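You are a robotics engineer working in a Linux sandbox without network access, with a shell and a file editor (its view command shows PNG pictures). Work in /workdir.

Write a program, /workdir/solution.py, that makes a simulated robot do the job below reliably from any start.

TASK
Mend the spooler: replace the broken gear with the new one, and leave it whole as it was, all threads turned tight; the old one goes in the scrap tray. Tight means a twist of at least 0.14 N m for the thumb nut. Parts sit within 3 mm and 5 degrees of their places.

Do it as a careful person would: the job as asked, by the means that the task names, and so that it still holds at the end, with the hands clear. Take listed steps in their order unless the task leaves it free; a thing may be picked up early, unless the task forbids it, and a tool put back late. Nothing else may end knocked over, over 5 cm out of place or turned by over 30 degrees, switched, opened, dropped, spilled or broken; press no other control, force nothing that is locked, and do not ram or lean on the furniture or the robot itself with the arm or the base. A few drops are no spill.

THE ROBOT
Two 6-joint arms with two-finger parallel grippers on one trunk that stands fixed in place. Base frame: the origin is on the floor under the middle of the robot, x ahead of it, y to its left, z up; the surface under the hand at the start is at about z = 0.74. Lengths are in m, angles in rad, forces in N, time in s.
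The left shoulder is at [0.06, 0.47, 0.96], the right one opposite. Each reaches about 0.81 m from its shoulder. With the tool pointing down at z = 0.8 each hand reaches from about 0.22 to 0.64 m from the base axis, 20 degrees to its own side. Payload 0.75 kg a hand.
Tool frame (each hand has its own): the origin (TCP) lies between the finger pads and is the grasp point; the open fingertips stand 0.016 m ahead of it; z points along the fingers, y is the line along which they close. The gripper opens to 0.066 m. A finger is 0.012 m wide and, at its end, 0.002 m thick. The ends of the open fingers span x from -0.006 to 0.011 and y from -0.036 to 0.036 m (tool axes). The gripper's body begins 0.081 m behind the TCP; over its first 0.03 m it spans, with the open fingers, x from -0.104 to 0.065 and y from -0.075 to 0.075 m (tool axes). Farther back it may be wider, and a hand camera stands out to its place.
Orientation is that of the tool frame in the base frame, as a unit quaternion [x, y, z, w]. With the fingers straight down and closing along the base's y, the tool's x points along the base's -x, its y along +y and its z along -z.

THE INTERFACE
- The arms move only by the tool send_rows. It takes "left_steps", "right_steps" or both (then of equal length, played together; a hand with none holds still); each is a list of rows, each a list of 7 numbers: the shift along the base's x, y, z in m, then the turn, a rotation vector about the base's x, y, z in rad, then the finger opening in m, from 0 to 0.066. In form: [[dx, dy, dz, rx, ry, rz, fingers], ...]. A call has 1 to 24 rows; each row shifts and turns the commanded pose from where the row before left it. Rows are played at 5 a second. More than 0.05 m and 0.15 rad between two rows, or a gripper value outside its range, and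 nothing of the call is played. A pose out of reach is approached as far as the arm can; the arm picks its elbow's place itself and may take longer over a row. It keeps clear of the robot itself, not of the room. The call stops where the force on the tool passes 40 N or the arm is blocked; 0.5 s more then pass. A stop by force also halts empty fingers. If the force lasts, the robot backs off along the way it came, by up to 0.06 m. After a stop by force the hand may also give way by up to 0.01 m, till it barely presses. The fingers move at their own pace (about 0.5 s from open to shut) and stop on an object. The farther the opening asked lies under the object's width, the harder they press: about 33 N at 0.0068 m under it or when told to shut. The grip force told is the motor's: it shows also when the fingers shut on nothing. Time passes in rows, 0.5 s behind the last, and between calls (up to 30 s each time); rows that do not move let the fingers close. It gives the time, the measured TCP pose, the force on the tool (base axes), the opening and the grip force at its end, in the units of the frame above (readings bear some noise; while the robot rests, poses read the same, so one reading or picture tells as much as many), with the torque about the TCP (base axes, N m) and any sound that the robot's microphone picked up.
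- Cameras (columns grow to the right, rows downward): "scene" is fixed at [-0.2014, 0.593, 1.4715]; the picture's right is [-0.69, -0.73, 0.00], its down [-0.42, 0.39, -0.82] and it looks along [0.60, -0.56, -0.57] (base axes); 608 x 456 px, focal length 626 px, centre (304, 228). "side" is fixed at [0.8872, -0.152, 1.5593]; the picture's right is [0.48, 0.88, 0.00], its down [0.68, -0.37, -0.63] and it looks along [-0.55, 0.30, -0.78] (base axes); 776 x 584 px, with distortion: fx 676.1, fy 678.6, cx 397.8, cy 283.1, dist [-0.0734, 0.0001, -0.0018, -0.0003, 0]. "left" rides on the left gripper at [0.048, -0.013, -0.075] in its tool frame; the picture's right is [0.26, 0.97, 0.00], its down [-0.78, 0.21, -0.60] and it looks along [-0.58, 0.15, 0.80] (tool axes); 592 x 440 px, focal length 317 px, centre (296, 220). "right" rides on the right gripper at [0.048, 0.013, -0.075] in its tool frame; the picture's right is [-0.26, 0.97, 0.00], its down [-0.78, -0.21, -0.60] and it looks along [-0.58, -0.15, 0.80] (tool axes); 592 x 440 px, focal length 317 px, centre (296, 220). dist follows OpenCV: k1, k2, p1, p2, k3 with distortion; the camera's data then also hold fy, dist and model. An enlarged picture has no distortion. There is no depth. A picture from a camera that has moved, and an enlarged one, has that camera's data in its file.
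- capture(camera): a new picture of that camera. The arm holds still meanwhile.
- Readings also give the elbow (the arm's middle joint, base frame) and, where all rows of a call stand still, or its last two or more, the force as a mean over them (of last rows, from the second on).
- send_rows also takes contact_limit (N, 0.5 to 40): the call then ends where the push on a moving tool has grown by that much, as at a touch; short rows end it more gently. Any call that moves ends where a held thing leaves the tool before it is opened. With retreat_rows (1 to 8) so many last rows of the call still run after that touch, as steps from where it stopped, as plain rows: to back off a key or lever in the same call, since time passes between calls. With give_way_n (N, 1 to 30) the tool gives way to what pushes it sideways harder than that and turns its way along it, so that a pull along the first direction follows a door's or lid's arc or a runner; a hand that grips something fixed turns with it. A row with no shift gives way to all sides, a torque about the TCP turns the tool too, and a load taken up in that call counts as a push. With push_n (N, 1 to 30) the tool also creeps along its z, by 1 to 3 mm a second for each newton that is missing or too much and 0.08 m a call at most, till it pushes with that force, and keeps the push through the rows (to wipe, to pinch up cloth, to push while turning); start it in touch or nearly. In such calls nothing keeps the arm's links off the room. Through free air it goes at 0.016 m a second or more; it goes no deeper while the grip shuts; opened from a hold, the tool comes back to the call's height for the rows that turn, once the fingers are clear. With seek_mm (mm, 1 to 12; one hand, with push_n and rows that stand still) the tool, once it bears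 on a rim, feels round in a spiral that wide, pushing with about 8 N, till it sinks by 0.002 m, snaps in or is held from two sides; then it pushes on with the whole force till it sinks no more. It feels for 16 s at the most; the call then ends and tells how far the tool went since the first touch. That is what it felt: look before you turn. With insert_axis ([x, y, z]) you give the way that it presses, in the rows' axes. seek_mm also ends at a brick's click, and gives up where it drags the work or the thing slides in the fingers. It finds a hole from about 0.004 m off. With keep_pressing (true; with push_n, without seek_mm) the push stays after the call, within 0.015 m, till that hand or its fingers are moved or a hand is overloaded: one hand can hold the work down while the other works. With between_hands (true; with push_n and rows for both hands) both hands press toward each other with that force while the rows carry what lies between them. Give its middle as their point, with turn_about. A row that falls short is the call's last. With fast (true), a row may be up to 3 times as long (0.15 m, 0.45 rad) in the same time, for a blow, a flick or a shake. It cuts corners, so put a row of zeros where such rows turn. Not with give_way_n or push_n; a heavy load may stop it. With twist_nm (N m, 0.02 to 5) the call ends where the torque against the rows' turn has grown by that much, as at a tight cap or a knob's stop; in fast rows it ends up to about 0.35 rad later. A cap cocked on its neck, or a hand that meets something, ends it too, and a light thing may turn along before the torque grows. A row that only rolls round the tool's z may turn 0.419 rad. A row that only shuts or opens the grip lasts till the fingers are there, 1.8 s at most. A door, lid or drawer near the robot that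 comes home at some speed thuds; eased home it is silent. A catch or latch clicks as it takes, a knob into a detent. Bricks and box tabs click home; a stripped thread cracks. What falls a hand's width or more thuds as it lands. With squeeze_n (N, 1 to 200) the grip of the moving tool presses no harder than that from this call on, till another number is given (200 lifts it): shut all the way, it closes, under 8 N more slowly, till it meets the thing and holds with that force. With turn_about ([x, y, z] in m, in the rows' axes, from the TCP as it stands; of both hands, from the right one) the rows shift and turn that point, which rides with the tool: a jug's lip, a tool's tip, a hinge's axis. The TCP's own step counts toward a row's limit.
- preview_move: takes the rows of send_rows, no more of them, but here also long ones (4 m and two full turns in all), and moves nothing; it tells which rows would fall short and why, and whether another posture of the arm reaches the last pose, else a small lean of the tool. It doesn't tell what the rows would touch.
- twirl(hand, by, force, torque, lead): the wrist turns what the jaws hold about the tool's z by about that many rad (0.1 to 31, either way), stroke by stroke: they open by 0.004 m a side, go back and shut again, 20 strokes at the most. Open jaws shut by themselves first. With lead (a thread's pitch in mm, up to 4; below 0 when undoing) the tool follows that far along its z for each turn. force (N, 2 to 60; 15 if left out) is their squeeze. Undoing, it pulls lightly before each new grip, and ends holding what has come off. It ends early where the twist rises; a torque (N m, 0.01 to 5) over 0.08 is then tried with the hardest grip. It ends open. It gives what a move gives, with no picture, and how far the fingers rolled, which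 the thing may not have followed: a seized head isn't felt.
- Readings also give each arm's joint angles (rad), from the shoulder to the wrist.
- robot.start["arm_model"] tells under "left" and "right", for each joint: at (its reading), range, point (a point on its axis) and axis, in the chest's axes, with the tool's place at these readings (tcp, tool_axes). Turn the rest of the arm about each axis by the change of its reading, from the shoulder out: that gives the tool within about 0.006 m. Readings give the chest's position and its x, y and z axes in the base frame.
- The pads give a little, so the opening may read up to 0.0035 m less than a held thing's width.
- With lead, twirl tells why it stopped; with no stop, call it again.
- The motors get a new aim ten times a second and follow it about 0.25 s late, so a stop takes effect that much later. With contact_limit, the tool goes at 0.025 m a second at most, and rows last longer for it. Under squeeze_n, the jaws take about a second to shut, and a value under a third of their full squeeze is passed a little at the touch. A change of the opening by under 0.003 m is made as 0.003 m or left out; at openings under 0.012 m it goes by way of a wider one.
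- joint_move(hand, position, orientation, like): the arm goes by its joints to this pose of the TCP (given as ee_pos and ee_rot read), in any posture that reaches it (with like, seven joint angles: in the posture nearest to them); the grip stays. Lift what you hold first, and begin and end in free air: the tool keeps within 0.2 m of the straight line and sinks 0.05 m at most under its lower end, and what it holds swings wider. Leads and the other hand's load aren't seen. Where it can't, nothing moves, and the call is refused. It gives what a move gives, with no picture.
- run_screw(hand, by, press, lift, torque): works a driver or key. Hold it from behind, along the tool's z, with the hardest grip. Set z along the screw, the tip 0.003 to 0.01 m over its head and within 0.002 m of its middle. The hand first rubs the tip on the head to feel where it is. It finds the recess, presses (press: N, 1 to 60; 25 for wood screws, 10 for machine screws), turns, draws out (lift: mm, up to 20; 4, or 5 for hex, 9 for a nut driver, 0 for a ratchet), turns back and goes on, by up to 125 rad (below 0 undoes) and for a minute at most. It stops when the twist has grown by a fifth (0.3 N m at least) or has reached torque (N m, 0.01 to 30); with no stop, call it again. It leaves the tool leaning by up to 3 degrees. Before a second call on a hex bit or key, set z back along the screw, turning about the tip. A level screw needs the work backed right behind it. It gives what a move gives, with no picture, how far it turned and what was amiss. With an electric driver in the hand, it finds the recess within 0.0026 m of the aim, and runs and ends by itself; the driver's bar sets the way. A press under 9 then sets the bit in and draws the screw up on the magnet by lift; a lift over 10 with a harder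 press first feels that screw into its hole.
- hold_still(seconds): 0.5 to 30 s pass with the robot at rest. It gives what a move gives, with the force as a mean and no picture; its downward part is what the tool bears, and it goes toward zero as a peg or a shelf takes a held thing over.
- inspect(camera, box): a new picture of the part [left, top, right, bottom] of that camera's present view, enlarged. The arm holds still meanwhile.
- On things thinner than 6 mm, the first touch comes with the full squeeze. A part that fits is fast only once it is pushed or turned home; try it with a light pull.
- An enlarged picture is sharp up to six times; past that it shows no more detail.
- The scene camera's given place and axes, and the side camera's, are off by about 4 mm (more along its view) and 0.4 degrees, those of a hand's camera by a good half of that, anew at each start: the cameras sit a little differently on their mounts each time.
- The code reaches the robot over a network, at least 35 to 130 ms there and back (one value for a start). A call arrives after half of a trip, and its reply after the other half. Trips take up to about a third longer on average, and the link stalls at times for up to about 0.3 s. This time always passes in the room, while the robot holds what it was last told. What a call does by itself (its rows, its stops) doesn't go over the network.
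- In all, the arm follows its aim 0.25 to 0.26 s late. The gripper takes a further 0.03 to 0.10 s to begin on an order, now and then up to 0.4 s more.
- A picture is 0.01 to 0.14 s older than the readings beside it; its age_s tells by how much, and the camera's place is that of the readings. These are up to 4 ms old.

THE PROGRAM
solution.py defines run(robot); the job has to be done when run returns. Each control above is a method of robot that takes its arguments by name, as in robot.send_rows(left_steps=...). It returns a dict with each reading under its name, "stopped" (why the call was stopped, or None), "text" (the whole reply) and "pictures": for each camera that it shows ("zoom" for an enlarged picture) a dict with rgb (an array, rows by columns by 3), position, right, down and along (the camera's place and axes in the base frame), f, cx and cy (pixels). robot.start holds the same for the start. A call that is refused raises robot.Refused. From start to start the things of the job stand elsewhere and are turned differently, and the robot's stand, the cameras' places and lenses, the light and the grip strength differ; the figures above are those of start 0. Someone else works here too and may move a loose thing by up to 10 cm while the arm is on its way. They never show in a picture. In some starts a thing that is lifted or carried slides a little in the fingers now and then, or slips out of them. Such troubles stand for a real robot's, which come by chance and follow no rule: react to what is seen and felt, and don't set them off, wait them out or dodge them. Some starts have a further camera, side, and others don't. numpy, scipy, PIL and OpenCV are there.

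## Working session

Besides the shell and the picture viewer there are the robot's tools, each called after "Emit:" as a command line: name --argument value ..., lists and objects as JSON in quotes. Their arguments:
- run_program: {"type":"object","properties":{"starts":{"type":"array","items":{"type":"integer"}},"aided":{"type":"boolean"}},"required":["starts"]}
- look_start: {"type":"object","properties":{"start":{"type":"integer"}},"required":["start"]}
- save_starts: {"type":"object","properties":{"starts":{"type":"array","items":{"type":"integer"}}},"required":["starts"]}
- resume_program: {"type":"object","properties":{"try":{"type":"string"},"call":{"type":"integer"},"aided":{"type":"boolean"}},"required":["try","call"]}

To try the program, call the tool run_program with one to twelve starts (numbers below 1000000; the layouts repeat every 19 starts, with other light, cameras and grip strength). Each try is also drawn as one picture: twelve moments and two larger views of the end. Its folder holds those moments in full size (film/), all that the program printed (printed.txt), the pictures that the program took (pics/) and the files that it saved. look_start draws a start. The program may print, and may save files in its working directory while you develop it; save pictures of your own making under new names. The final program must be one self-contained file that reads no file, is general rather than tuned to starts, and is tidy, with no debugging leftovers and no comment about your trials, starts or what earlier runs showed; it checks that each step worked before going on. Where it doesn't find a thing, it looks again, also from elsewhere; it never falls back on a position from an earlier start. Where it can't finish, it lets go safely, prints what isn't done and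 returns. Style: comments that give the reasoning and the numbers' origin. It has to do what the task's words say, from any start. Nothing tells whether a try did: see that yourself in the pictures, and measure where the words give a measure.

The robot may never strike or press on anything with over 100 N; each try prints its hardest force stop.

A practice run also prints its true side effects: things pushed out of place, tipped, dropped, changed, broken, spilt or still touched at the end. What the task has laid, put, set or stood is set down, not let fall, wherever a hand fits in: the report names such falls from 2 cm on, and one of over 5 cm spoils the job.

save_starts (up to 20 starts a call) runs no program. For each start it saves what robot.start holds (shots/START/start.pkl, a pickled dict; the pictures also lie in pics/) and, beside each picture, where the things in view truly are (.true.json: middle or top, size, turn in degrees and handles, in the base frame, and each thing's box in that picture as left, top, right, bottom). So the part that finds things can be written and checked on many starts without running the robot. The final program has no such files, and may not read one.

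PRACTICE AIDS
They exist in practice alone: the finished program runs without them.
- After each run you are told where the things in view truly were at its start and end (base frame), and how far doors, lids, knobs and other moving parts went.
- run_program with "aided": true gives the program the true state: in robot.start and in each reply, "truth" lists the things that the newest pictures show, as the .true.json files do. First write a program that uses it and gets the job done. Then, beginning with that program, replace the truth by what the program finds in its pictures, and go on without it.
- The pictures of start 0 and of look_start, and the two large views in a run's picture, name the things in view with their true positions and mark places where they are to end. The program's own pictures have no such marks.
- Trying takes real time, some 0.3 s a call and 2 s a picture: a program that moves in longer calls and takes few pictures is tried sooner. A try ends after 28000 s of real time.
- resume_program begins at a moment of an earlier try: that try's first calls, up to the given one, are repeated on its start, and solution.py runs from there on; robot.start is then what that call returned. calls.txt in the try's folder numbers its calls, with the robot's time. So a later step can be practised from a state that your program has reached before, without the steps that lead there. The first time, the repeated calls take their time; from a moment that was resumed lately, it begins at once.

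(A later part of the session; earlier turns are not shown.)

```bash
cd /workdir; ls; wc -l src/*.py dev/*.py; cat src/a_geom.py src/b_mesh.py
```

```text
dev
old
pics
runs
shots
solution.py
src
start0
   81 src/a_geom.py
  104 src/b_mesh.py
  243 src/c_vision.py
  104 src/d_parts.py
  213 src/e_arm.py
  131 src/f_bench.py
   25 dev/dv.py
   28 dev/exp1.py
    9 dev/exp10.py
   43 dev/exp2.py
  123 dev/exp3.py
   33 dev/exp4.py
   29 dev/exp5.py
   17 dev/exp6.py
   31 dev/exp7.py
   21 dev/exp8.py
   14 dev/exp9.py
   11 dev/kin.py
   22 dev/kin2.py
   55 dev/lib0.py
   91 dev/lib1.py
   79 dev/lib2.py
   92 dev/models.py
   56 dev/models_old.py
   26 dev/plot.py
   30 dev/rect.py
    8 dev/sh.py
 1719 total
import copy
import re

import cv2
import numpy as np
from scipy.spatial.transform import Rotation

MM = 0.001
DEG = np.pi / 180
UP = np.array([0.0, 0.0, 1.0])


# ---------------------------------------------------------------- poses (4 x 4 matrices)

def rot(vector):
    return cv2.Rodrigues(np.array(vector, float))[0]


def rotvec(matrix):
    return cv2.Rodrigues(np.array(matrix, float))[0].ravel()


def pose(R=np.eye(3), p=(0, 0, 0)):
    T = np.eye(4)
    T[:3, :3], T[:3, 3] = R, p
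    return T


def shift(x=0.0, y=0.0, z=0.0):
    return pose(p=(x, y, z))


def spin(x=0.0, y=0.0, z=0.0):
    return pose(rot([x, y, z]))


def inv(T):
    return pose(T[:3, :3].T, -T[:3, :3].T @ T[:3, 3])


def apply(T, points):
    points = np.asarray(points, float)
    return (points.reshape(-1, 3) @ T[:3, :3].T + T[:3, 3]).reshape(points.shape)


def nudged(T, step):
    """T shifted by step[:3] and turned about its own origin by step[3:], in the outer axes."""
    return pose(rot(step[3:]) @ T[:3, :3], T[:3, 3] + step[:3])


def gap(A, B):
    """The step that nudges B to A."""
    return np.r_[A[:3, 3] - B[:3, 3], rotvec(A[:3, :3] @ B[:3, :3].T)]


def norm(v):
    return np.linalg.norm(v, axis=-1)


def unit(v):
    return v / np.maximum(norm(v), 1e-12)[..., None]


def wrap(angle, period=2 * np.pi):
    return (angle + period / 2) % period - period / 2


def yaw_of(T):
    return np.arctan2(T[1, 0] - T[0, 1], T[0, 0] + T[1, 1])


def lean_of(T):
    return np.arccos(np.clip(T[2, 2], -1, 1))


def swing(a, b):
    """The shortest rotation from direction a to direction b."""
    axis = np.cross(a, b)
    return rot(unit(axis) * np.arctan2(norm(axis), a @ b))


# ---------------------------------------------------------------- shapes of the things

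# Typical RGB of each surface where it faces up. Only the direction of the contrast between two
# surfaces is used, so the light and the colour cast matter little.
PAINTS = {"table": (105, 122, 145), "teal": (35, 80, 102), "cream": (200, 185, 160),
          "white": (200, 195, 195), "red": (150, 32, 36), "wood": (195, 155, 110),
          "brass": (140, 95, 20), "orange": (185, 80, 35), "grey": (62, 60, 62),
          "steel": (120, 120, 125), "glass": (110, 138, 135), "black": (18, 18, 18)}
PAINT_INDEX = {name: i for i, name in enumerate(PAINTS)}
PAINT_RGB = np.array(list(PAINTS.values()), float)


class Mesh:
    """Flat four-sided faces, and the edges between them."""

    def __init__(self, quads, paint, edges, sides):
        self.quads, self.paint, self.edges, self.sides = quads, paint, edges, sides
        self.normals = unit(np.cross(quads[:, 2] - quads[:, 0], quads[:, 3] - quads[:, 1]))
        bend = (self.normals[sides[:, 0]] * self.normals[sides[:, 1]]).sum(1)
        self.sharp = bend < np.cos(32 * DEG)
        self.opaque = paint[0] != PAINT_INDEX["glass"]
        self.low, self.high = quads.min((0, 1)), quads.max((0, 1))

    def __add__(self, other):
        return Mesh(np.r_[self.quads, other.quads], np.r_[self.paint, other.paint],
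                    np.r_[self.edges, other.edges], np.r_[self.sides, other.sides + len(self.quads)])

    def moved(self, T):
        other = copy.copy(self)
        other.quads, other.edges = apply(T, self.quads), apply(T, self.edges)
        other.normals = self.normals @ T[:3, :3].T
        other.fronts = (other.normals * other.quads[:, 0]).sum(1) < 0    # facing the origin
        return other


def joined(meshes):
    return sum(meshes[1:], meshes[0])


def loft(rings, paint):
    """A skin over rings of points (mm). The rings run anticlockwise, and follow each other
    outward along the underside, up the flank and inward along the top."""
    a = np.array(rings, float) * MM
    b = np.roll(a, -1, axis=1)
    face = np.arange((len(a) - 1) * a.shape[1]).reshape(len(a) - 1, -1)
    quads = np.stack([a[:-1], b[:-1], b[1:], a[1:]], 2).reshape(-1, 4, 3)
    edges = np.r_[np.stack([a[1:-1], b[1:-1]], 2).reshape(-1, 2, 3),
                  np.stack([a[:-1], a[1:]], 2).reshape(-1, 2, 3)]
    sides = np.r_[np.stack([face[:-1], face[1:]], 2).reshape(-1, 2),
                  np.stack([np.roll(face, 1, axis=1), face], 2).reshape(-1, 2)]
    return Mesh(quads, np.full(len(quads), PAINT_INDEX[paint]), edges, sides)


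def ring(radius, z, y=0.0, angles=np.arange(40) * 9 * DEG):
    return np.c_[radius * np.cos(angles), y + radius * np.sin(angles), np.full(len(angles), z)]


def lathe(profile, paint, y=0.0):
    """A turned body from its (radius, height) profile."""
    return loft([ring(r, z, y) for r, z in profile], paint)


def rounded(x, y0, y1, corner, z):
    """A rectangle from -x to x and y0 to y1 with round corners."""
    arc = np.linspace(0, 90 * DEG, 7 if corner else 1)
    centres = [(x - corner, y1 - corner), (corner - x, y1 - corner),
               (corner - x, y0 + corner), (x - corner, y0 + corner)]
    return np.concatenate([ring(corner, z, cy, arc + k * 90 * DEG) + (cx, 0, 0)
                           for k, (cx, cy) in enumerate(centres)])


def capped(rings, paint):
    """A solid from its rings, closed at both ends."""
    ends = [np.broadcast_to(np.mean(r, 0), np.shape(r)) for r in (rings[0], rings[-1])]
    return loft([ends[0], *rings, ends[1]], paint)


def block(x, y0, y1, z0, z1, paint, corner=0.0):
    return capped([rounded(x, y0, y1, corner, z) for z in (z0, z1)], paint)


def gear(teeth, under, top, paint, tip=2.05):
    """A module 2 gear, 12 mm thick, with a tooth on its x axis. under and top are the turned
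    profiles of its two faces; tip is how far the teeth pass the pitch circle."""
    half = np.array([-2.1, -1.53, -0.66, 0.66, 1.53, 2.1])
    radii = teeth + np.minimum([-2.45, 0, 2.05, 2.05, 0, -2.45], np.reshape(tip, (-1, 1)))
    radii = np.broadcast_to(radii, (teeth, 6))
    angles = (np.arange(teeth)[:, None] * 2 * np.pi / teeth + half / radii).ravel()
    profile = [*under, (radii.ravel(), 0), (radii.ravel(), 12), *top]
    return loft([ring(r, z, angles=angles) for r, z in profile], paint)


def stroke(points, z, width=1.3):
    """A pen line through (x, y) points."""
    points = np.array(points, float)
    ends = unit(np.diff(points, axis=0))
    along = unit(np.r_[ends[:1], ends[1:] + ends[:-1], ends[-1:]])
    side = np.c_[along[:, 1], -along[:, 0]] * width / 2
    middle = np.r_[points, points[::-1]]
    outline = middle + np.r_[side, -side[::-1]]
    return loft([np.c_[p, np.full(len(p), h)] for p, h in
                 ((outline, z), (outline, z + 0.02), (middle, z + 0.02))], "white")
```

```bash
cd /workdir; cat src/c_vision.py src/d_parts.py
```

```text
# ---------------------------------------------------------------- fitting a shape to a picture

# Brightness and two opponent colours; colour counts more, since shadows change brightness alone.
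OPPONENT = np.array([[0.25, 0.35, 0.15], [1.0, -1.0, 0.0], [0.0, -1.0, 1.0]]).T


class View:
    """One picture. Poses in it are given in the camera's axes (right, down, along)."""

    def __init__(self, picture, enlarged=1.0):
        self.rgb = picture["rgb"]
        self.blur = np.sqrt(enlarged)    # an edge's doubt in pixels, against a plain picture's
        self.f = picture["f"]
        self.centre = np.array([picture["cx"], picture["cy"]]) - 0.5
        self.size = np.array(self.rgb.shape[1::-1])
        axes = np.array([picture["right"], picture["down"], picture["along"]]).T
        self.camera = pose(Rotation.from_matrix(axes).as_matrix(), picture["position"])
        self.tones = self.rgb.astype(np.float32) @ OPPONENT.astype(np.float32)

    def project(self, points):
        return points[..., :2] / np.maximum(points[..., 2:], 1e-3) * self.f + self.centre

    def rays(self, pixels):
        flat = (np.asarray(pixels, float) - self.centre) / self.f
        return np.concatenate([flat, np.ones_like(flat[..., :1])], -1)

    def holds(self, pixels, margin=0):
        return ((pixels > margin) & (pixels < self.size - 1 - margin)).all(-1)


def sample(image, pixels):
    pixels = pixels.astype(np.float32)
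    return cv2.remap(image, pixels[..., 0], pixels[..., 1], cv2.INTER_LINEAR,
                     borderMode=cv2.BORDER_REPLICATE)


def cast(view, meshes, pixels):
    """Depth, paint, normal and mesh number of the nearest face at each pixel."""
    count, p = len(pixels), pixels.astype(np.float32)
    depth, owner = np.full(count, np.inf), np.full(count, -1)
    paint, normal = np.full(count, PAINT_INDEX["table"]), np.zeros((count, 3))
    for number, mesh in enumerate(meshes if count else []):
        faces = np.flatnonzero(mesh.fronts & (mesh.quads[..., 2].min(1) > 2 * MM))
        corners = view.project(mesh.quads[faces]).astype(np.float32)
        low, high = corners.min(1), corners.max(1)
        near = ((high >= p.min(0)) & (low <= p.max(0))).all(1)
        if not near.any():
            continue
        faces, corners, low, high = faces[near], corners[near], low[near], high[near]
        some = np.flatnonzero(((p >= low.min(0)) & (p <= high.max(0))).all(1))
        x, y = p[some, :1], p[some, 1:]
        i, j = np.nonzero((x >= low[:, 0]) & (x <= high[:, 0]) & (y >= low[:, 1]) & (y <= high[:, 1]))
        i = some[i]
        a = corners[j] - p[i, None]
        b = np.roll(a, -1, axis=1)
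        inside = (a[..., 0] * b[..., 1] - a[..., 1] * b[..., 0] <= 1e-3).all(1)
        i, j = i[inside], faces[j[inside]]
        reach = ((mesh.normals[j] * mesh.quads[j, 0]).sum(1)
                 / np.minimum((mesh.normals[j] * view.rays(pixels[i])).sum(1), -1e-9))
        order = np.argsort(-reach)
        order = order[reach[order] < depth[i[order]]]
        i, j = i[order], j[order]
        depth[i], paint[i], normal[i], owner[i] = reach[order], mesh.paint[j], mesh.normals[j], number
    return depth, paint, normal, owner


class Outline:
    """Points on the edges of a mesh that show in a view, each with the edge's direction and the
    contrast expected across it. around lists the other meshes in view; up is the world's up."""

    def __init__(self, view, mesh, T, around, up):
        self.view = view
        body = mesh.moved(T)
        front = body.fronts[body.sides]
        drawn = (front[:, 0] != front[:, 1]) | (front[:, 0] & body.sharp)
        edge = np.flatnonzero(drawn & (body.edges[..., 2].min(1) > 10 * MM))
        ends = view.project(body.edges[edge])
        near = ((ends.max(1) > 0) & (ends.min(1) < view.size)).all(1)
        edge, length = edge[near], norm(ends[near, 1] - ends[near, 0])
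        run = np.r_[0, np.cumsum(length)]
        marks = np.arange(0.5, run[-1], max(2.0 * view.blur, run[-1] / 1200))
        k = np.searchsorted(run, marks) - 1
        self.edge, self.part = edge[k], (marks - run[k]) / length[k]
        self.along = mesh.edges[self.edge, 1] - mesh.edges[self.edge, 0]
        self.points = mesh.edges[self.edge, 0] + self.part[:, None] * self.along
        self.contrast = np.zeros_like(self.points)
        self.keep(view.holds(self.placed(T)[1], 3))

        seen, pixels, across = self.placed(T)
        both = np.r_[pixels + 0.6 * across, pixels - 0.6 * across]
        depth, paint, normal, owner = cast(view, [body, *around], both)
        # Upright faces get about half the light of level ones.
        light = np.where(owner < 0, 1.0, 0.62 + 0.38 * np.clip(normal @ up, -0.5, 1))
        tone = (PAINT_RGB[paint] * light[:, None] @ OPPONENT).reshape(2, -1, 3)
        self.contrast = unit(tone[0] - tone[1])
        nearer = depth.reshape(2, -1) < seen[:, 2] - 1.0 * MM - 2 * seen[:, 2] / view.f
        free = ~nearer.all(0) & ~(nearer & (owner.reshape(2, -1) > 0)).any(0)
        self.keep(free & (norm(tone[0] - tone[1]) > 14))

    def keep(self, which):
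        for name in ("edge", "part", "along", "points", "contrast"):
            setattr(self, name, getattr(self, name)[which])

    def placed(self, T):
        """The points in the camera's axes, their pixels and the edge normals in the picture."""
        seen = apply(T, self.points)
        pixels = self.view.project(seen)
        tangent = unit(self.view.project(seen + 1e-3 * self.along @ T[:3, :3].T) - pixels)
        return seen, pixels, np.c_[-tangent[:, 1], tangent[:, 0]]

    def search(self, T, reach):
        """Look across each edge for the three best steps of the expected contrast."""
        _, self.pixels, self.across = self.placed(T)
        offsets = np.arange(-reach - 2, reach + 2.1, 0.5)
        tangent = np.c_[self.across[:, 1], -self.across[:, 0]]
        lines = self.pixels[:, None] + offsets[:, None] * self.across[:, None]
        tones = sum(sample(self.view.tones, lines + s * tangent[:, None]) for s in (-1, 0, 1)) / 3
        tones = cv2.GaussianBlur(tones, (7, 1), 1.4)
        step = tones[:, 4:] - tones[:, :-4]
        score = (step * self.contrast[:, None]).sum(2)
        score -= 0.4 * np.sqrt(np.maximum((step ** 2).sum(2) - score ** 2, 0))
        left, mid, right = score[:, :-2], score[:, 1:-1], score[:, 2:]
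        peaks = np.where((mid > left) & (mid >= right) & (mid > 4), mid, 0)
        best = np.argsort(-peaks, axis=1)[:, :3]
        left, mid, right, peaks = (np.take_along_axis(v, best, 1) for v in (left, mid, right, peaks))
        fine = 0.25 * (right - left) / np.maximum(2 * mid - left - right, 1e-6)
        self.found = offsets[3:-3][best] + np.clip(fine, -0.25, 0.25)
        self.strength = peaks ** 2 / (peaks ** 2 + 9.0 ** 2) * peaks / np.maximum(peaks[:, :1], 1e-6)

    def misses(self, T, spread):
        """For each point: pixels to the edge found, its weight, and how a nudge of T moves it."""
        seen = apply(T, self.points)
        moved = ((self.view.project(seen) - self.pixels) * self.across).sum(1)
        miss = self.found - moved[:, None]
        weight = self.strength / (1 + (miss / spread) ** 2) ** 2
        total = weight.sum(1)
        flat = (self.across * seen[:, :2]).sum(1) / seen[:, 2]
        pull = np.c_[self.across, -flat] * self.view.f / seen[:, 2:]
        return ((weight * miss).sum(1) / np.maximum(total, 1e-9), np.minimum(total, 1),
                np.c_[pull, np.cross(seen - T[:3, 3], pull)])

    def best_shift(self, T, reach, blur):
        """The shift in pixels that lays most of the outline on edges, and how well it then fits."""
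        _, pixels, across = self.placed(T)
        tones = cv2.GaussianBlur(self.view.tones, (0, 0), blur)
        slopes = np.dstack([cv2.Sobel(tones, -1, 1, 0), cv2.Sobel(tones, -1, 0, 1)]) * blur / 4
        slopes = np.pad(slopes, ((reach, reach), (reach, reach), (0, 0)))
        wanted = np.c_[self.contrast * across[:, :1], self.contrast * across[:, 1:]]
        stride, votes = max(1, int(blur)), 0
        chosen = np.flatnonzero(self.view.holds(pixels))[::max(1, len(pixels) // 300)]
        for (x, y), w in zip(np.rint(pixels[chosen]).astype(int), wanted[chosen].astype(np.float32)):
            patch = slopes[y:y + 2 * reach + 1:stride, x:x + 2 * reach + 1:stride]
            votes = votes + np.clip(patch @ w / 25, -0.3, 1)
        if not len(chosen):
            return np.zeros(2), 0.0
        row, column = np.unravel_index(np.argmax(votes), votes.shape)
        return np.array([column, row]) * stride - reach, votes.max() / len(chosen)


class Guess:
    """A mesh at a pose in the camera's axes, where it is expected with the information matrix
    doubt. A guess that rides is expected to move along with the first guess of its fit.
    The fit leaves here the pose, the share of the outline that lies on edges (support), the
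    number of such points (count) and the pose's covariance."""

    def __init__(self, mesh, T, doubt, rides=False, start=None):
        self.mesh, self.prior, self.doubt, self.rides = mesh, T, doubt, rides
        self.T = T if start is None else start
        self.outlines, self.traced = [], None

    def trace(self, views, around, up):
        self.traced = self.T
        outlines = [Outline(view, self.mesh, self.T, around, up) for view in views]
        self.outlines = [outline for outline in outlines if len(outline.points) > 5]

    def stale(self):
        return self.traced is None or abs(gap(self.T, self.traced) / np.repeat([MM, DEG], 3)).max() > 1


def lever(arm):
    """How a nudge about one point shows at another, arm away from it."""
    matrix = np.eye(6)
    matrix[:3, 3:] = np.cross(arm, np.eye(3))
    return matrix


def fit(views, guesses, around, up, reaches=(6, 3, 2)):
    """Move the guesses till their outlines lie on the edges of the views, which share one camera
    pose. reaches tells for each round how many pixels away an edge is sought."""
    first, size = guesses[0], 6 * len(guesses)
    for reach in reaches:
        solids = [(guess, guess.mesh.moved(guess.T)) for guess in guesses if guess.mesh.opaque]
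        for guess in guesses:
            if guess.stale():
                guess.trace(views, around + [m for g, m in solids if g is not guess], up)
            for outline in guess.outlines:
                outline.search(guess.T, np.ceil(reach * outline.view.blur) + 1)
        for spread in np.geomspace(reach, max(reach / 3, 1.0), 5):
            information, pull = np.zeros((size, size)), np.zeros(size)
            for k, guess in enumerate(guesses):
                own, J, prior = slice(6 * k, 6 * k + 6), np.eye(6, size, 6 * k), guess.prior
                if guess.rides:
                    prior = first.T @ inv(first.prior) @ prior
                    J[:, :6] = -lever(prior[:3, 3] - first.T[:3, 3])
                information += J.T @ guess.doubt @ J
                pull += J.T @ guess.doubt @ gap(prior, guess.T)
                for outline in guess.outlines:
                    miss, weight, J = outline.misses(guess.T, spread * outline.view.blur)
                    # Neighbouring points err alike, so each counts as if good to about 2 pixels.
                    weight = weight / (2 * spread * outline.view.blur) ** 2
                    information[own, own] += J.T @ (J * weight[:, None])
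                    pull[own] += J.T @ (weight * miss)
            covariance = np.linalg.inv(information)
            for guess, step in zip(guesses, (covariance @ pull).reshape(-1, 6)):
                guess.T = nudged(guess.T, step)
    for k, guess in enumerate(guesses):
        hits = np.concatenate([[0]] + [o.misses(guess.T, 1.5 * o.view.blur)[1] for o in guess.outlines])
        guess.support, guess.count, guess.shown = hits.mean(), hits.sum(), len(hits) - 1
        guess.covariance = covariance[6 * k:6 * k + 6, 6 * k:6 * k + 6]


def doubt_of(metres, radians, axes=np.eye(3)):
    """An information matrix from standard deviations along and about the given axes."""
    both = np.kron(np.eye(2), axes)
    spread = np.r_[np.broadcast_to(metres, 3), np.broadcast_to(radians, 3)]
    return both @ np.diag(spread ** -2.0) @ both.T


def search(view, mesh, T, reach, around, up, rolls=(0,), blur=2.0):
    """T turned about the camera so that the outline lies on edges, within reach pixels."""
    outline = Outline(view, mesh, T, around, up)
    if len(outline.points) < 20:
        return T, 0.0
    middle = unit(apply(T, outline.points).mean(0))
    found = []
    for roll in rolls:
        rolled = pose(rot(middle * roll)) @ T
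        offset, score = outline.best_shift(rolled, int(reach), blur)
        aim = unit(view.rays(view.project(middle) + offset))
        found.append((pose(swing(middle, aim)) @ rolled, score))
    return max(found, key=lambda f: f[1])




# ---------------------------------------------------------------- the spooler and the other things
# All sizes are in mm and were measured in close pictures. The bench frame has its origin on the
# table under the nut, z up and y toward the crank. A part's origin is the middle of its bore,
# in its underside.

CRANK_Y, SPINDLE_Y, PIN_YS = 58.0, -38.0, (-68.0, 104.0)
PITCH = 2 * np.pi / 22    # from tooth to tooth of the gear that is changed


def lettering():
    """The bold strokes of "HAND SPOOLER" on the plate: sharp edges that show in most views."""
    top, foot, arc = 3.2, -3.2, np.linspace(-90, 90, 7) * DEG

    def bowl(y, x0, x1, width):
        r = (x1 - x0) / 2
        return [(x0, y), *np.c_[x0 + r + r * np.sin(arc), y - width + 0.9 * r * (1 - np.cos(arc))], (x1, y)]

    lines = [[(foot, y), (top, y)] for y in (2.65, -1.4, -10.45, -14.7, -17.1, -32.2, -52.6, -58.25, -64.3)]
    lines += [[(x, y), (x, y - 4.3)] for x, y in ((0.15, 2.8), (-2.7, -52.5), (-2.7, -58.3), (0, -58.2), (2.7, -58.3))]
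    lines += [[(foot, -3.35), (top, -5.6)], [(foot, -8.3), (top, -6.1)], [(2.9, -10.9), (-2.9, -14.3)],
              [(-0.4, -66.6), (foot, -68.6)],
              bowl(-17.1, -2.7, 2.7, 4.45), bowl(-32.2, -0.5, 2.7, 3.95), bowl(-64.3, -0.3, 2.7, 4.2)]
    lines += [ring(2.7, 0, y, np.linspace(0, 2 * np.pi, 17))[:, :2] for y in (-40.65, -47.7)]
    return joined([stroke(np.add(line, (-38.1, 0.9)), 14.1, 1.2) for line in lines])


def plate():
    """What is screwed to the table: the plate, its tabs, the end posts, the washer and the axle."""
    meshes = [block(47.65, -87.75, 119.4, 0, 13.15, "teal", 13.6), lettering(),
              block(12, -110, -87.75, 0, 4.7, "teal"), block(12, 119.4, 142, 0, 4.7, "teal"),
              lathe([(9, 14), (9, 15.4), (0, 15.4)], "brass"),
              lathe([(5, 15.4), (5, 29), (3.8, 30.2), (3, 30.2), (3, 43.45), (1.65, 44.8), (0, 44.8)], "steel")]
    for y in PIN_YS:
        meshes += [lathe([(6, 14), (6, 29.5), (0, 29.5)], "teal", y),
                   lathe([(3, 29.5), (3, 37.8), (2, 38.8), (0, 38.8)], "steel", y)]
    return joined(meshes)


def wheel(teeth, hub):
    """The crank's or the spindle's gear with its shaft."""
    rim = teeth - 5.65
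    return (gear(teeth, [(0, 0)], [(rim, 12), (rim, 10.5), (0, 10.5)], "cream")
            + lathe([(hub, 10.5), (hub, 20.5), (hub - 1.5, 22), (6, 22), (6, 33), (5, 34), (0, 34)], "cream"))


def idler(paint, tip=2.05):
    face = [(16.35, 0), (16.35, 1.5), (9.2, 1.5), (9.2, 0), (5.3, 0)]
    return gear(22, face[::-1], [(r, 12 - z) for r, z in face] + [(5.3, 0)], paint, tip)


def cover():
    """A clear strip, built of five fields with a hole in each."""
    holes = [(PIN_YS[0], 3.4), (SPINDLE_Y, 8.4), (0, 3.4), (CRANK_Y, 10.4), (PIN_YS[1], 3.4)]
    cuts, fields = [-78, -55, -17, 29, 85, 114], []
    angles = (np.arange(24) * 15 - 45) * DEG
    for (y, r), a, b in zip(holes, cuts, cuts[1:]):
        corners = [(17, a, 0), (17, b, 0), (-17, b, 0), (-17, a, 0), (17, a, 0)]
        rim = np.concatenate([np.linspace(p, q, 6, endpoint=False) for p, q in zip(corners, corners[1:])])
        bore = ring(r, 0, y, angles)
        fields.append(loft([bore, rim, rim + 6 * UP, bore + 6 * UP, bore], "glass"))
    return joined(fields)


def nut():
    return lathe([(3.25, 0), (7, 0), (7, 3.7), (10.85, 3.7), (10.85, 12.55), (10.35, 13.05),
                  (3.25, 13.05), (3.25, 0)], "brass")


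def crank():
    return joined([lathe([(0, 0), (10.8, 0), (10.8, 21.6), (0, 21.6)], "red"),
                   block(6.6, 0, 48, 16, 21.58, "red"),
                   lathe([(0, 16), (9, 16), (9, 21.6), (0, 21.6)], "red", 48),
                   lathe([(0, 25), (9, 25), (9, 51), (6, 54), (0, 54)], "wood", 48)])


def cone():
    return lathe([(0, 0), (11, 0), (11, 13.8), (29.3, 13.8), (29.3, 15.7), (18.9, 15.7), (12.15, 95.6),
                  (0, 95.6)], "white")


def tray():
    """Its long side lies along y."""
    walls = [(50, 0), (50, 30), (46, 30), (46, 4)]
    return capped([rounded(x, -x - 10, x + 10, x - 40, z) for x, z in walls], "red")


def fingers(width):
    """The two fingers in the tool frame, as the hand's camera sees them."""
    tip = [(-1.9, 0, 16.3), (8, 0, 16.6), (8, 1.73, 16.6), (-1.9, 1.73, 16.3)]
    root = [(-19.9, 5, -34), (20.4, 5, -34), (18.1, 24.2, -34), (-19.9, 24.2, -34)]
    return paired([root, tip], width)


def knuckles(width):
    """A rough hull of what lies behind the fingers; it only marks what cannot be seen."""
    levels = ((-22, 21, 7, -60), (-20, 27, 6.5, -50), (-18, 26, 6, -43), (-16, 20, 5, -33))
    return paired([[(a, y, z), (b, y, z), (b, y + 22, z), (a, y + 22, z)] for a, b, y, z in levels], width)


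def paired(rings, width):
    rings = np.array(rings, float) + (0, width / 2 / MM, 0)
    return capped(list(rings), "black") + capped(list(rings[:, ::-1] * (1, -1, 1)), "black")
```

```bash
cd /workdir; cat src/e_arm.py
```

```text
# ---------------------------------------------------------------- the arms

DOWN = spin(y=np.pi)        # fingers straight down, closing along y
OPEN = 0.066
JOINTS = [0, 1, 3, 4, 5, 6]  # the readings list a seventh joint that never moves


class Chain:
    """The kinematics of one arm, from the robot's own description of it."""

    def __init__(self, model, chest):
        self.rest = np.array(model["at"])[JOINTS]
        self.low, self.high = np.array(model["range"])[JOINTS].T
        self.axes = unit(np.array(model["axis"])[JOINTS]) @ chest[:3, :3].T
        self.points = apply(chest, np.array(model["point"])[JOINTS])
        self.tool = chest @ pose(rot(rotvec(np.array(model["tool_axes"]).T)), model["tcp"])

    def forward(self, q):
        """The tool's pose at these joint angles, and how each joint nudges it."""
        T, axes, points = np.eye(4), np.zeros((6, 3)), np.zeros((6, 3))
        for i, (axis, point) in enumerate(zip(self.axes, self.points)):
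            axes[i], points[i] = T[:3, :3] @ axis, T[:3, :3] @ point + T[:3, 3]
            R = rot(axis * (q[i] - self.rest[i]))
            T = T @ pose(R, point - R @ point)
        T = T @ self.tool
        return T, np.c_[np.cross(axes, T[:3, 3] - points), axes].T

    def inverse(self, T, q):
        """Joint angles for the pose T, starting from q. Beyond reach the tool leans."""
        scale = np.array([1, 1, 1, 0.05, 0.05, 0.05])
        for _ in range(40):
            now, jacobian = self.forward(q)
            J = jacobian * scale[:, None]
            step = np.linalg.solve(J.T @ J + 1e-6 * np.eye(6), J.T @ (gap(T, now) * scale))
            q = q + step * min(1, 0.3 / max(abs(step).max(), 1e-9))
            if abs(step).max() < 1e-5:
                break
        return q


class Hand:
    """One arm. Poses given to it and by it are true ones: the readings, corrected by the joint
    offsets (zero) and the small rest (local) that its camera has shown."""

    # Half the dead band that friction gives each joint (rad), measured by stepping to and fro.
    PLAY = np.array([2.5, 13.0, 4.0, 2.0, 2.0, 2.0]) * 1e-3
    SAG = np.array([0.0, 4.0, 12.0, 0.0, -2.0, 0.0]) * 1e-3

    def __init__(self, robot, side):
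        self.robot, self.side = robot, side
        start = robot.start
        chest = pose(np.array(start["chest axes"]).T, start["chest position"])
        self.chain = Chain(start["arm_model"][side], chest)
        self.shoulder = self.chain.points[1]
        self.q = self.chain.rest
        self.zero, self.local = np.zeros(6), np.zeros(6)
        # The motors' aim is not told, so it is tracked: aim = joint + bias + a lead within PLAY.
        # At rest the arm hangs below its aim by SAG; an aim near plumb is taken to be plumb.
        self.aim = self.chain.forward(self.q - self.SAG)[0]
        if norm(gap(self.aim, DOWN)[3:]) < 1.5 * DEG:
            self.aim[:3, :3] = DOWN[:3, :3]
        self.bias = self.aimed() - self.q
        self.told_mount = inv(self.chain.tool) @ View(start["pictures"][side]).camera
        self.mount = self.told_mount    # the camera's true pose in the tool frame
        self.order = OPEN               # the opening last asked for
        self.held, self.short, self.pictures = None, False, 1
        self.note(start)

    def note(self, reply):
        """Take in the readings. The joints are rounded coarsely, the position finely: merge them."""
        side = self.side
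        q = np.array(reply[side + "_joint angles"])[JOINTS]
        read = pose(Rotation.from_quat(reply[side + "_ee_rot"]).as_matrix(), reply[side + "_ee_pos"])
        self.q = self.merged(q, read, 0.7e-3)
        self.width = reply[side + "_grip_width"]
        self.twist = np.array(reply[side + "_wrist_torque"]) @ read[:3, 2]
        self.force = np.array(reply.get(side + "_mean force", reply[side + "_ft_force"]))

    def merged(self, q, read, roughness):
        now, jacobian = self.chain.forward(q)
        weight = 0.7e-3 / np.repeat([0.05 * MM, roughness], 3)
        J = jacobian * weight[:, None]
        return q + np.linalg.solve(J.T @ J + np.eye(6), J.T @ (gap(read, now) * weight))

    @property
    def tool(self):
        return nudged(self.chain.forward(self.q + self.zero)[0], self.local)

    @property
    def camera(self):
        return self.tool @ self.mount

    def angles(self, T, near=None):
        near = self.q if near is None else near
        return self.chain.inverse(nudged(T, -self.local), near + self.zero) - self.zero

    def aimed(self):
        return self.chain.inverse(self.aim, self.q)

    def send(self, poses, width=None, **options):
        """Move the aim through these poses, one row each."""
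        self.order = self.order if width is None else float(np.clip(width, 0, OPEN))
        for k in range(0, len(poses), 24):
            part = [self.aim] + poses[k:k + 24]
            rows = [[*map(float, gap(b, a)), self.order] for a, b in zip(part, part[1:])]
            reply = self.robot.send_rows(**{self.side + "_steps": rows}, **options)
            self.note(reply)
            self.aim = part[-1]
            self.short = "out of reach" in reply["text"]
            if reply["stopped"] or self.short or "push_n" in options:
                # The robot has put the aim where the tool is; the aim's axis stays the row's.
                row = re.search(r"row (\d+)", reply["stopped"] or "")
                axis = part[min(int(row[1]), len(rows)) if row else -1][:3, 2]
                self.aim = self.chain.forward(self.q + self.bias)[0]
                self.aim[:3, :3] = swing(self.aim[:3, 2], axis) @ self.aim[:3, :3]
                break
        return reply

    def follow(self, path, rest=0, pressing=False, **options):
        """Play a list of joint angles, leading every joint through its dead band."""
        begin = last = self.q
        lead = np.clip(self.aimed() - self.q - self.bias, -self.PLAY, self.PLAY)
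        poses = []
        for q in path:
            moving = abs(q - last) > 0.3e-3
            lead = np.where(moving, np.sign(q - last) * self.PLAY, lead)
            last = np.where(moving, q, last)
            poses.append(self.chain.forward(q + self.bias + lead)[0])
        reply = self.send(poses + poses[-1:] * rest, **options)
        if not (pressing or reply["stopped"] or self.short):
            # A joint that did not budge has more dead band than thought: push it on next time.
            stuck = abs(self.q - begin) < 0.3 * abs(last - begin)
            ahead = self.aimed() - self.q
            lead = np.clip(ahead - self.bias, -self.PLAY, self.PLAY)
            self.bias = np.clip(ahead - lead * np.where(stuck, 0.7, 1.0), -0.05, 0.05)
        return reply

    def roll(self, angle, step=0.4, **options):
        """Turn about the fingers' axis; positive is clockwise as seen from above."""
        count = int(np.ceil(abs(angle) / step))
        return self.send([self.aim @ spin(z=angle * (k + 1) / count) for k in range(count)], **options)

    def line(self, goal, pace=0.03):
        start, q, path = self.tool, self.q, []
        step = gap(goal, start)
        count = int(np.ceil(max(norm(step[:3]) / pace, norm(step[3:]) / 0.1, 1)))
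        for k in range(1, count + 1):
            q = self.angles(nudged(start, step * k / count), q)
            path.append(q)
        return path

    def go(self, goal, pace=0.03, **options):
        return self.follow(self.line(goal, pace), **options)

    def miss(self, goal, point):
        """The step from the tool's pose to the goal, at a point that rides with the tool."""
        return gap(goal @ shift(*point), self.tool @ shift(*point))

    def creep(self, step, point, **options):
        """Shift a point that rides with the tool. The wrist joints move in jerks of about half a
        degree, so they rest and the three big joints do the fine work."""
        T, jacobian = self.chain.forward(self.q + self.zero)
        J = (lever(T[:3, :3] @ point) @ jacobian)[:3, :3]
        turn = np.linalg.solve(J.T @ J + 0.03 ** 2 * np.eye(3), J.T @ step)
        return self.follow([self.q + np.r_[turn, 0, 0, 0]], **options)

    def settle(self, goal, point=(0, 0, 0), across=0.6 * MM, height=1.5 * MM, turn=0.8 * DEG, tries=8):
        """Correct till the point is where the goal puts it."""
        for _ in range(tries):
            miss = self.miss(goal, point)
            askew = norm(miss[3:]) > turn
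            if norm(miss[:2]) < across and abs(miss[2]) < height and not askew:
                return True
            if askew or norm(miss[:3]) > 4 * MM:
                self.go(goal)
            else:
                self.creep(miss[:3], point)
        return False

    def sink(self, goal, point, step, sway=0.0):
        """One step down toward the goal, which also takes out the miss in the other directions."""
        miss, at = self.miss(goal, point), self.tool @ shift(*point)
        path, rows = [], 6 if sway else 1
        for k in range(1, rows + 1):
            a = 2 * np.pi * k / 5
            circle = sway * np.array([np.cos(a), np.sin(a)]) * (k < rows)
            down = max(miss[2], -step) * k / rows
            path.append(self.angles(nudged(at, np.r_[miss[:2] + circle, down, miss[3:]]) @ shift(*-point)))
        return self.follow(path)

    def grip(self, width, **options):
        """Move the fingers alone."""
        return self.send([self.aim] * 2, width, **options)

    def picture(self, box=None):
        if box is None:
            view = View(self.robot.capture(camera=self.side)["pictures"][self.side])
            # Readings and pictures are both noisy, so the mount that links them is a running mean.
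            self.pictures += 1
            linked = gap(inv(self.chain.forward(self.q)[0]) @ view.camera, self.told_mount)
            linked = np.clip(linked, -0.6 * MM, 0.6 * MM) * [1, 1, 1, 0, 0, 0]
            self.told_mount = nudged(self.told_mount, linked / min(self.pictures, 12))
            self.q = self.merged(self.q, view.camera @ inv(self.told_mount), 0.15e-3)
            return view
        return View(self.robot.inspect(camera=self.side, box=box)["pictures"]["zoom"],
                    592 / (box[2] - box[0]))


def facing(point, heading, lean=0.0):
    """A tool pose with a level closing line. The camera looks toward the heading, and the
    fingers lean that way."""
    return shift(*point) @ spin(z=heading) @ spin(y=-lean) @ DOWN
```

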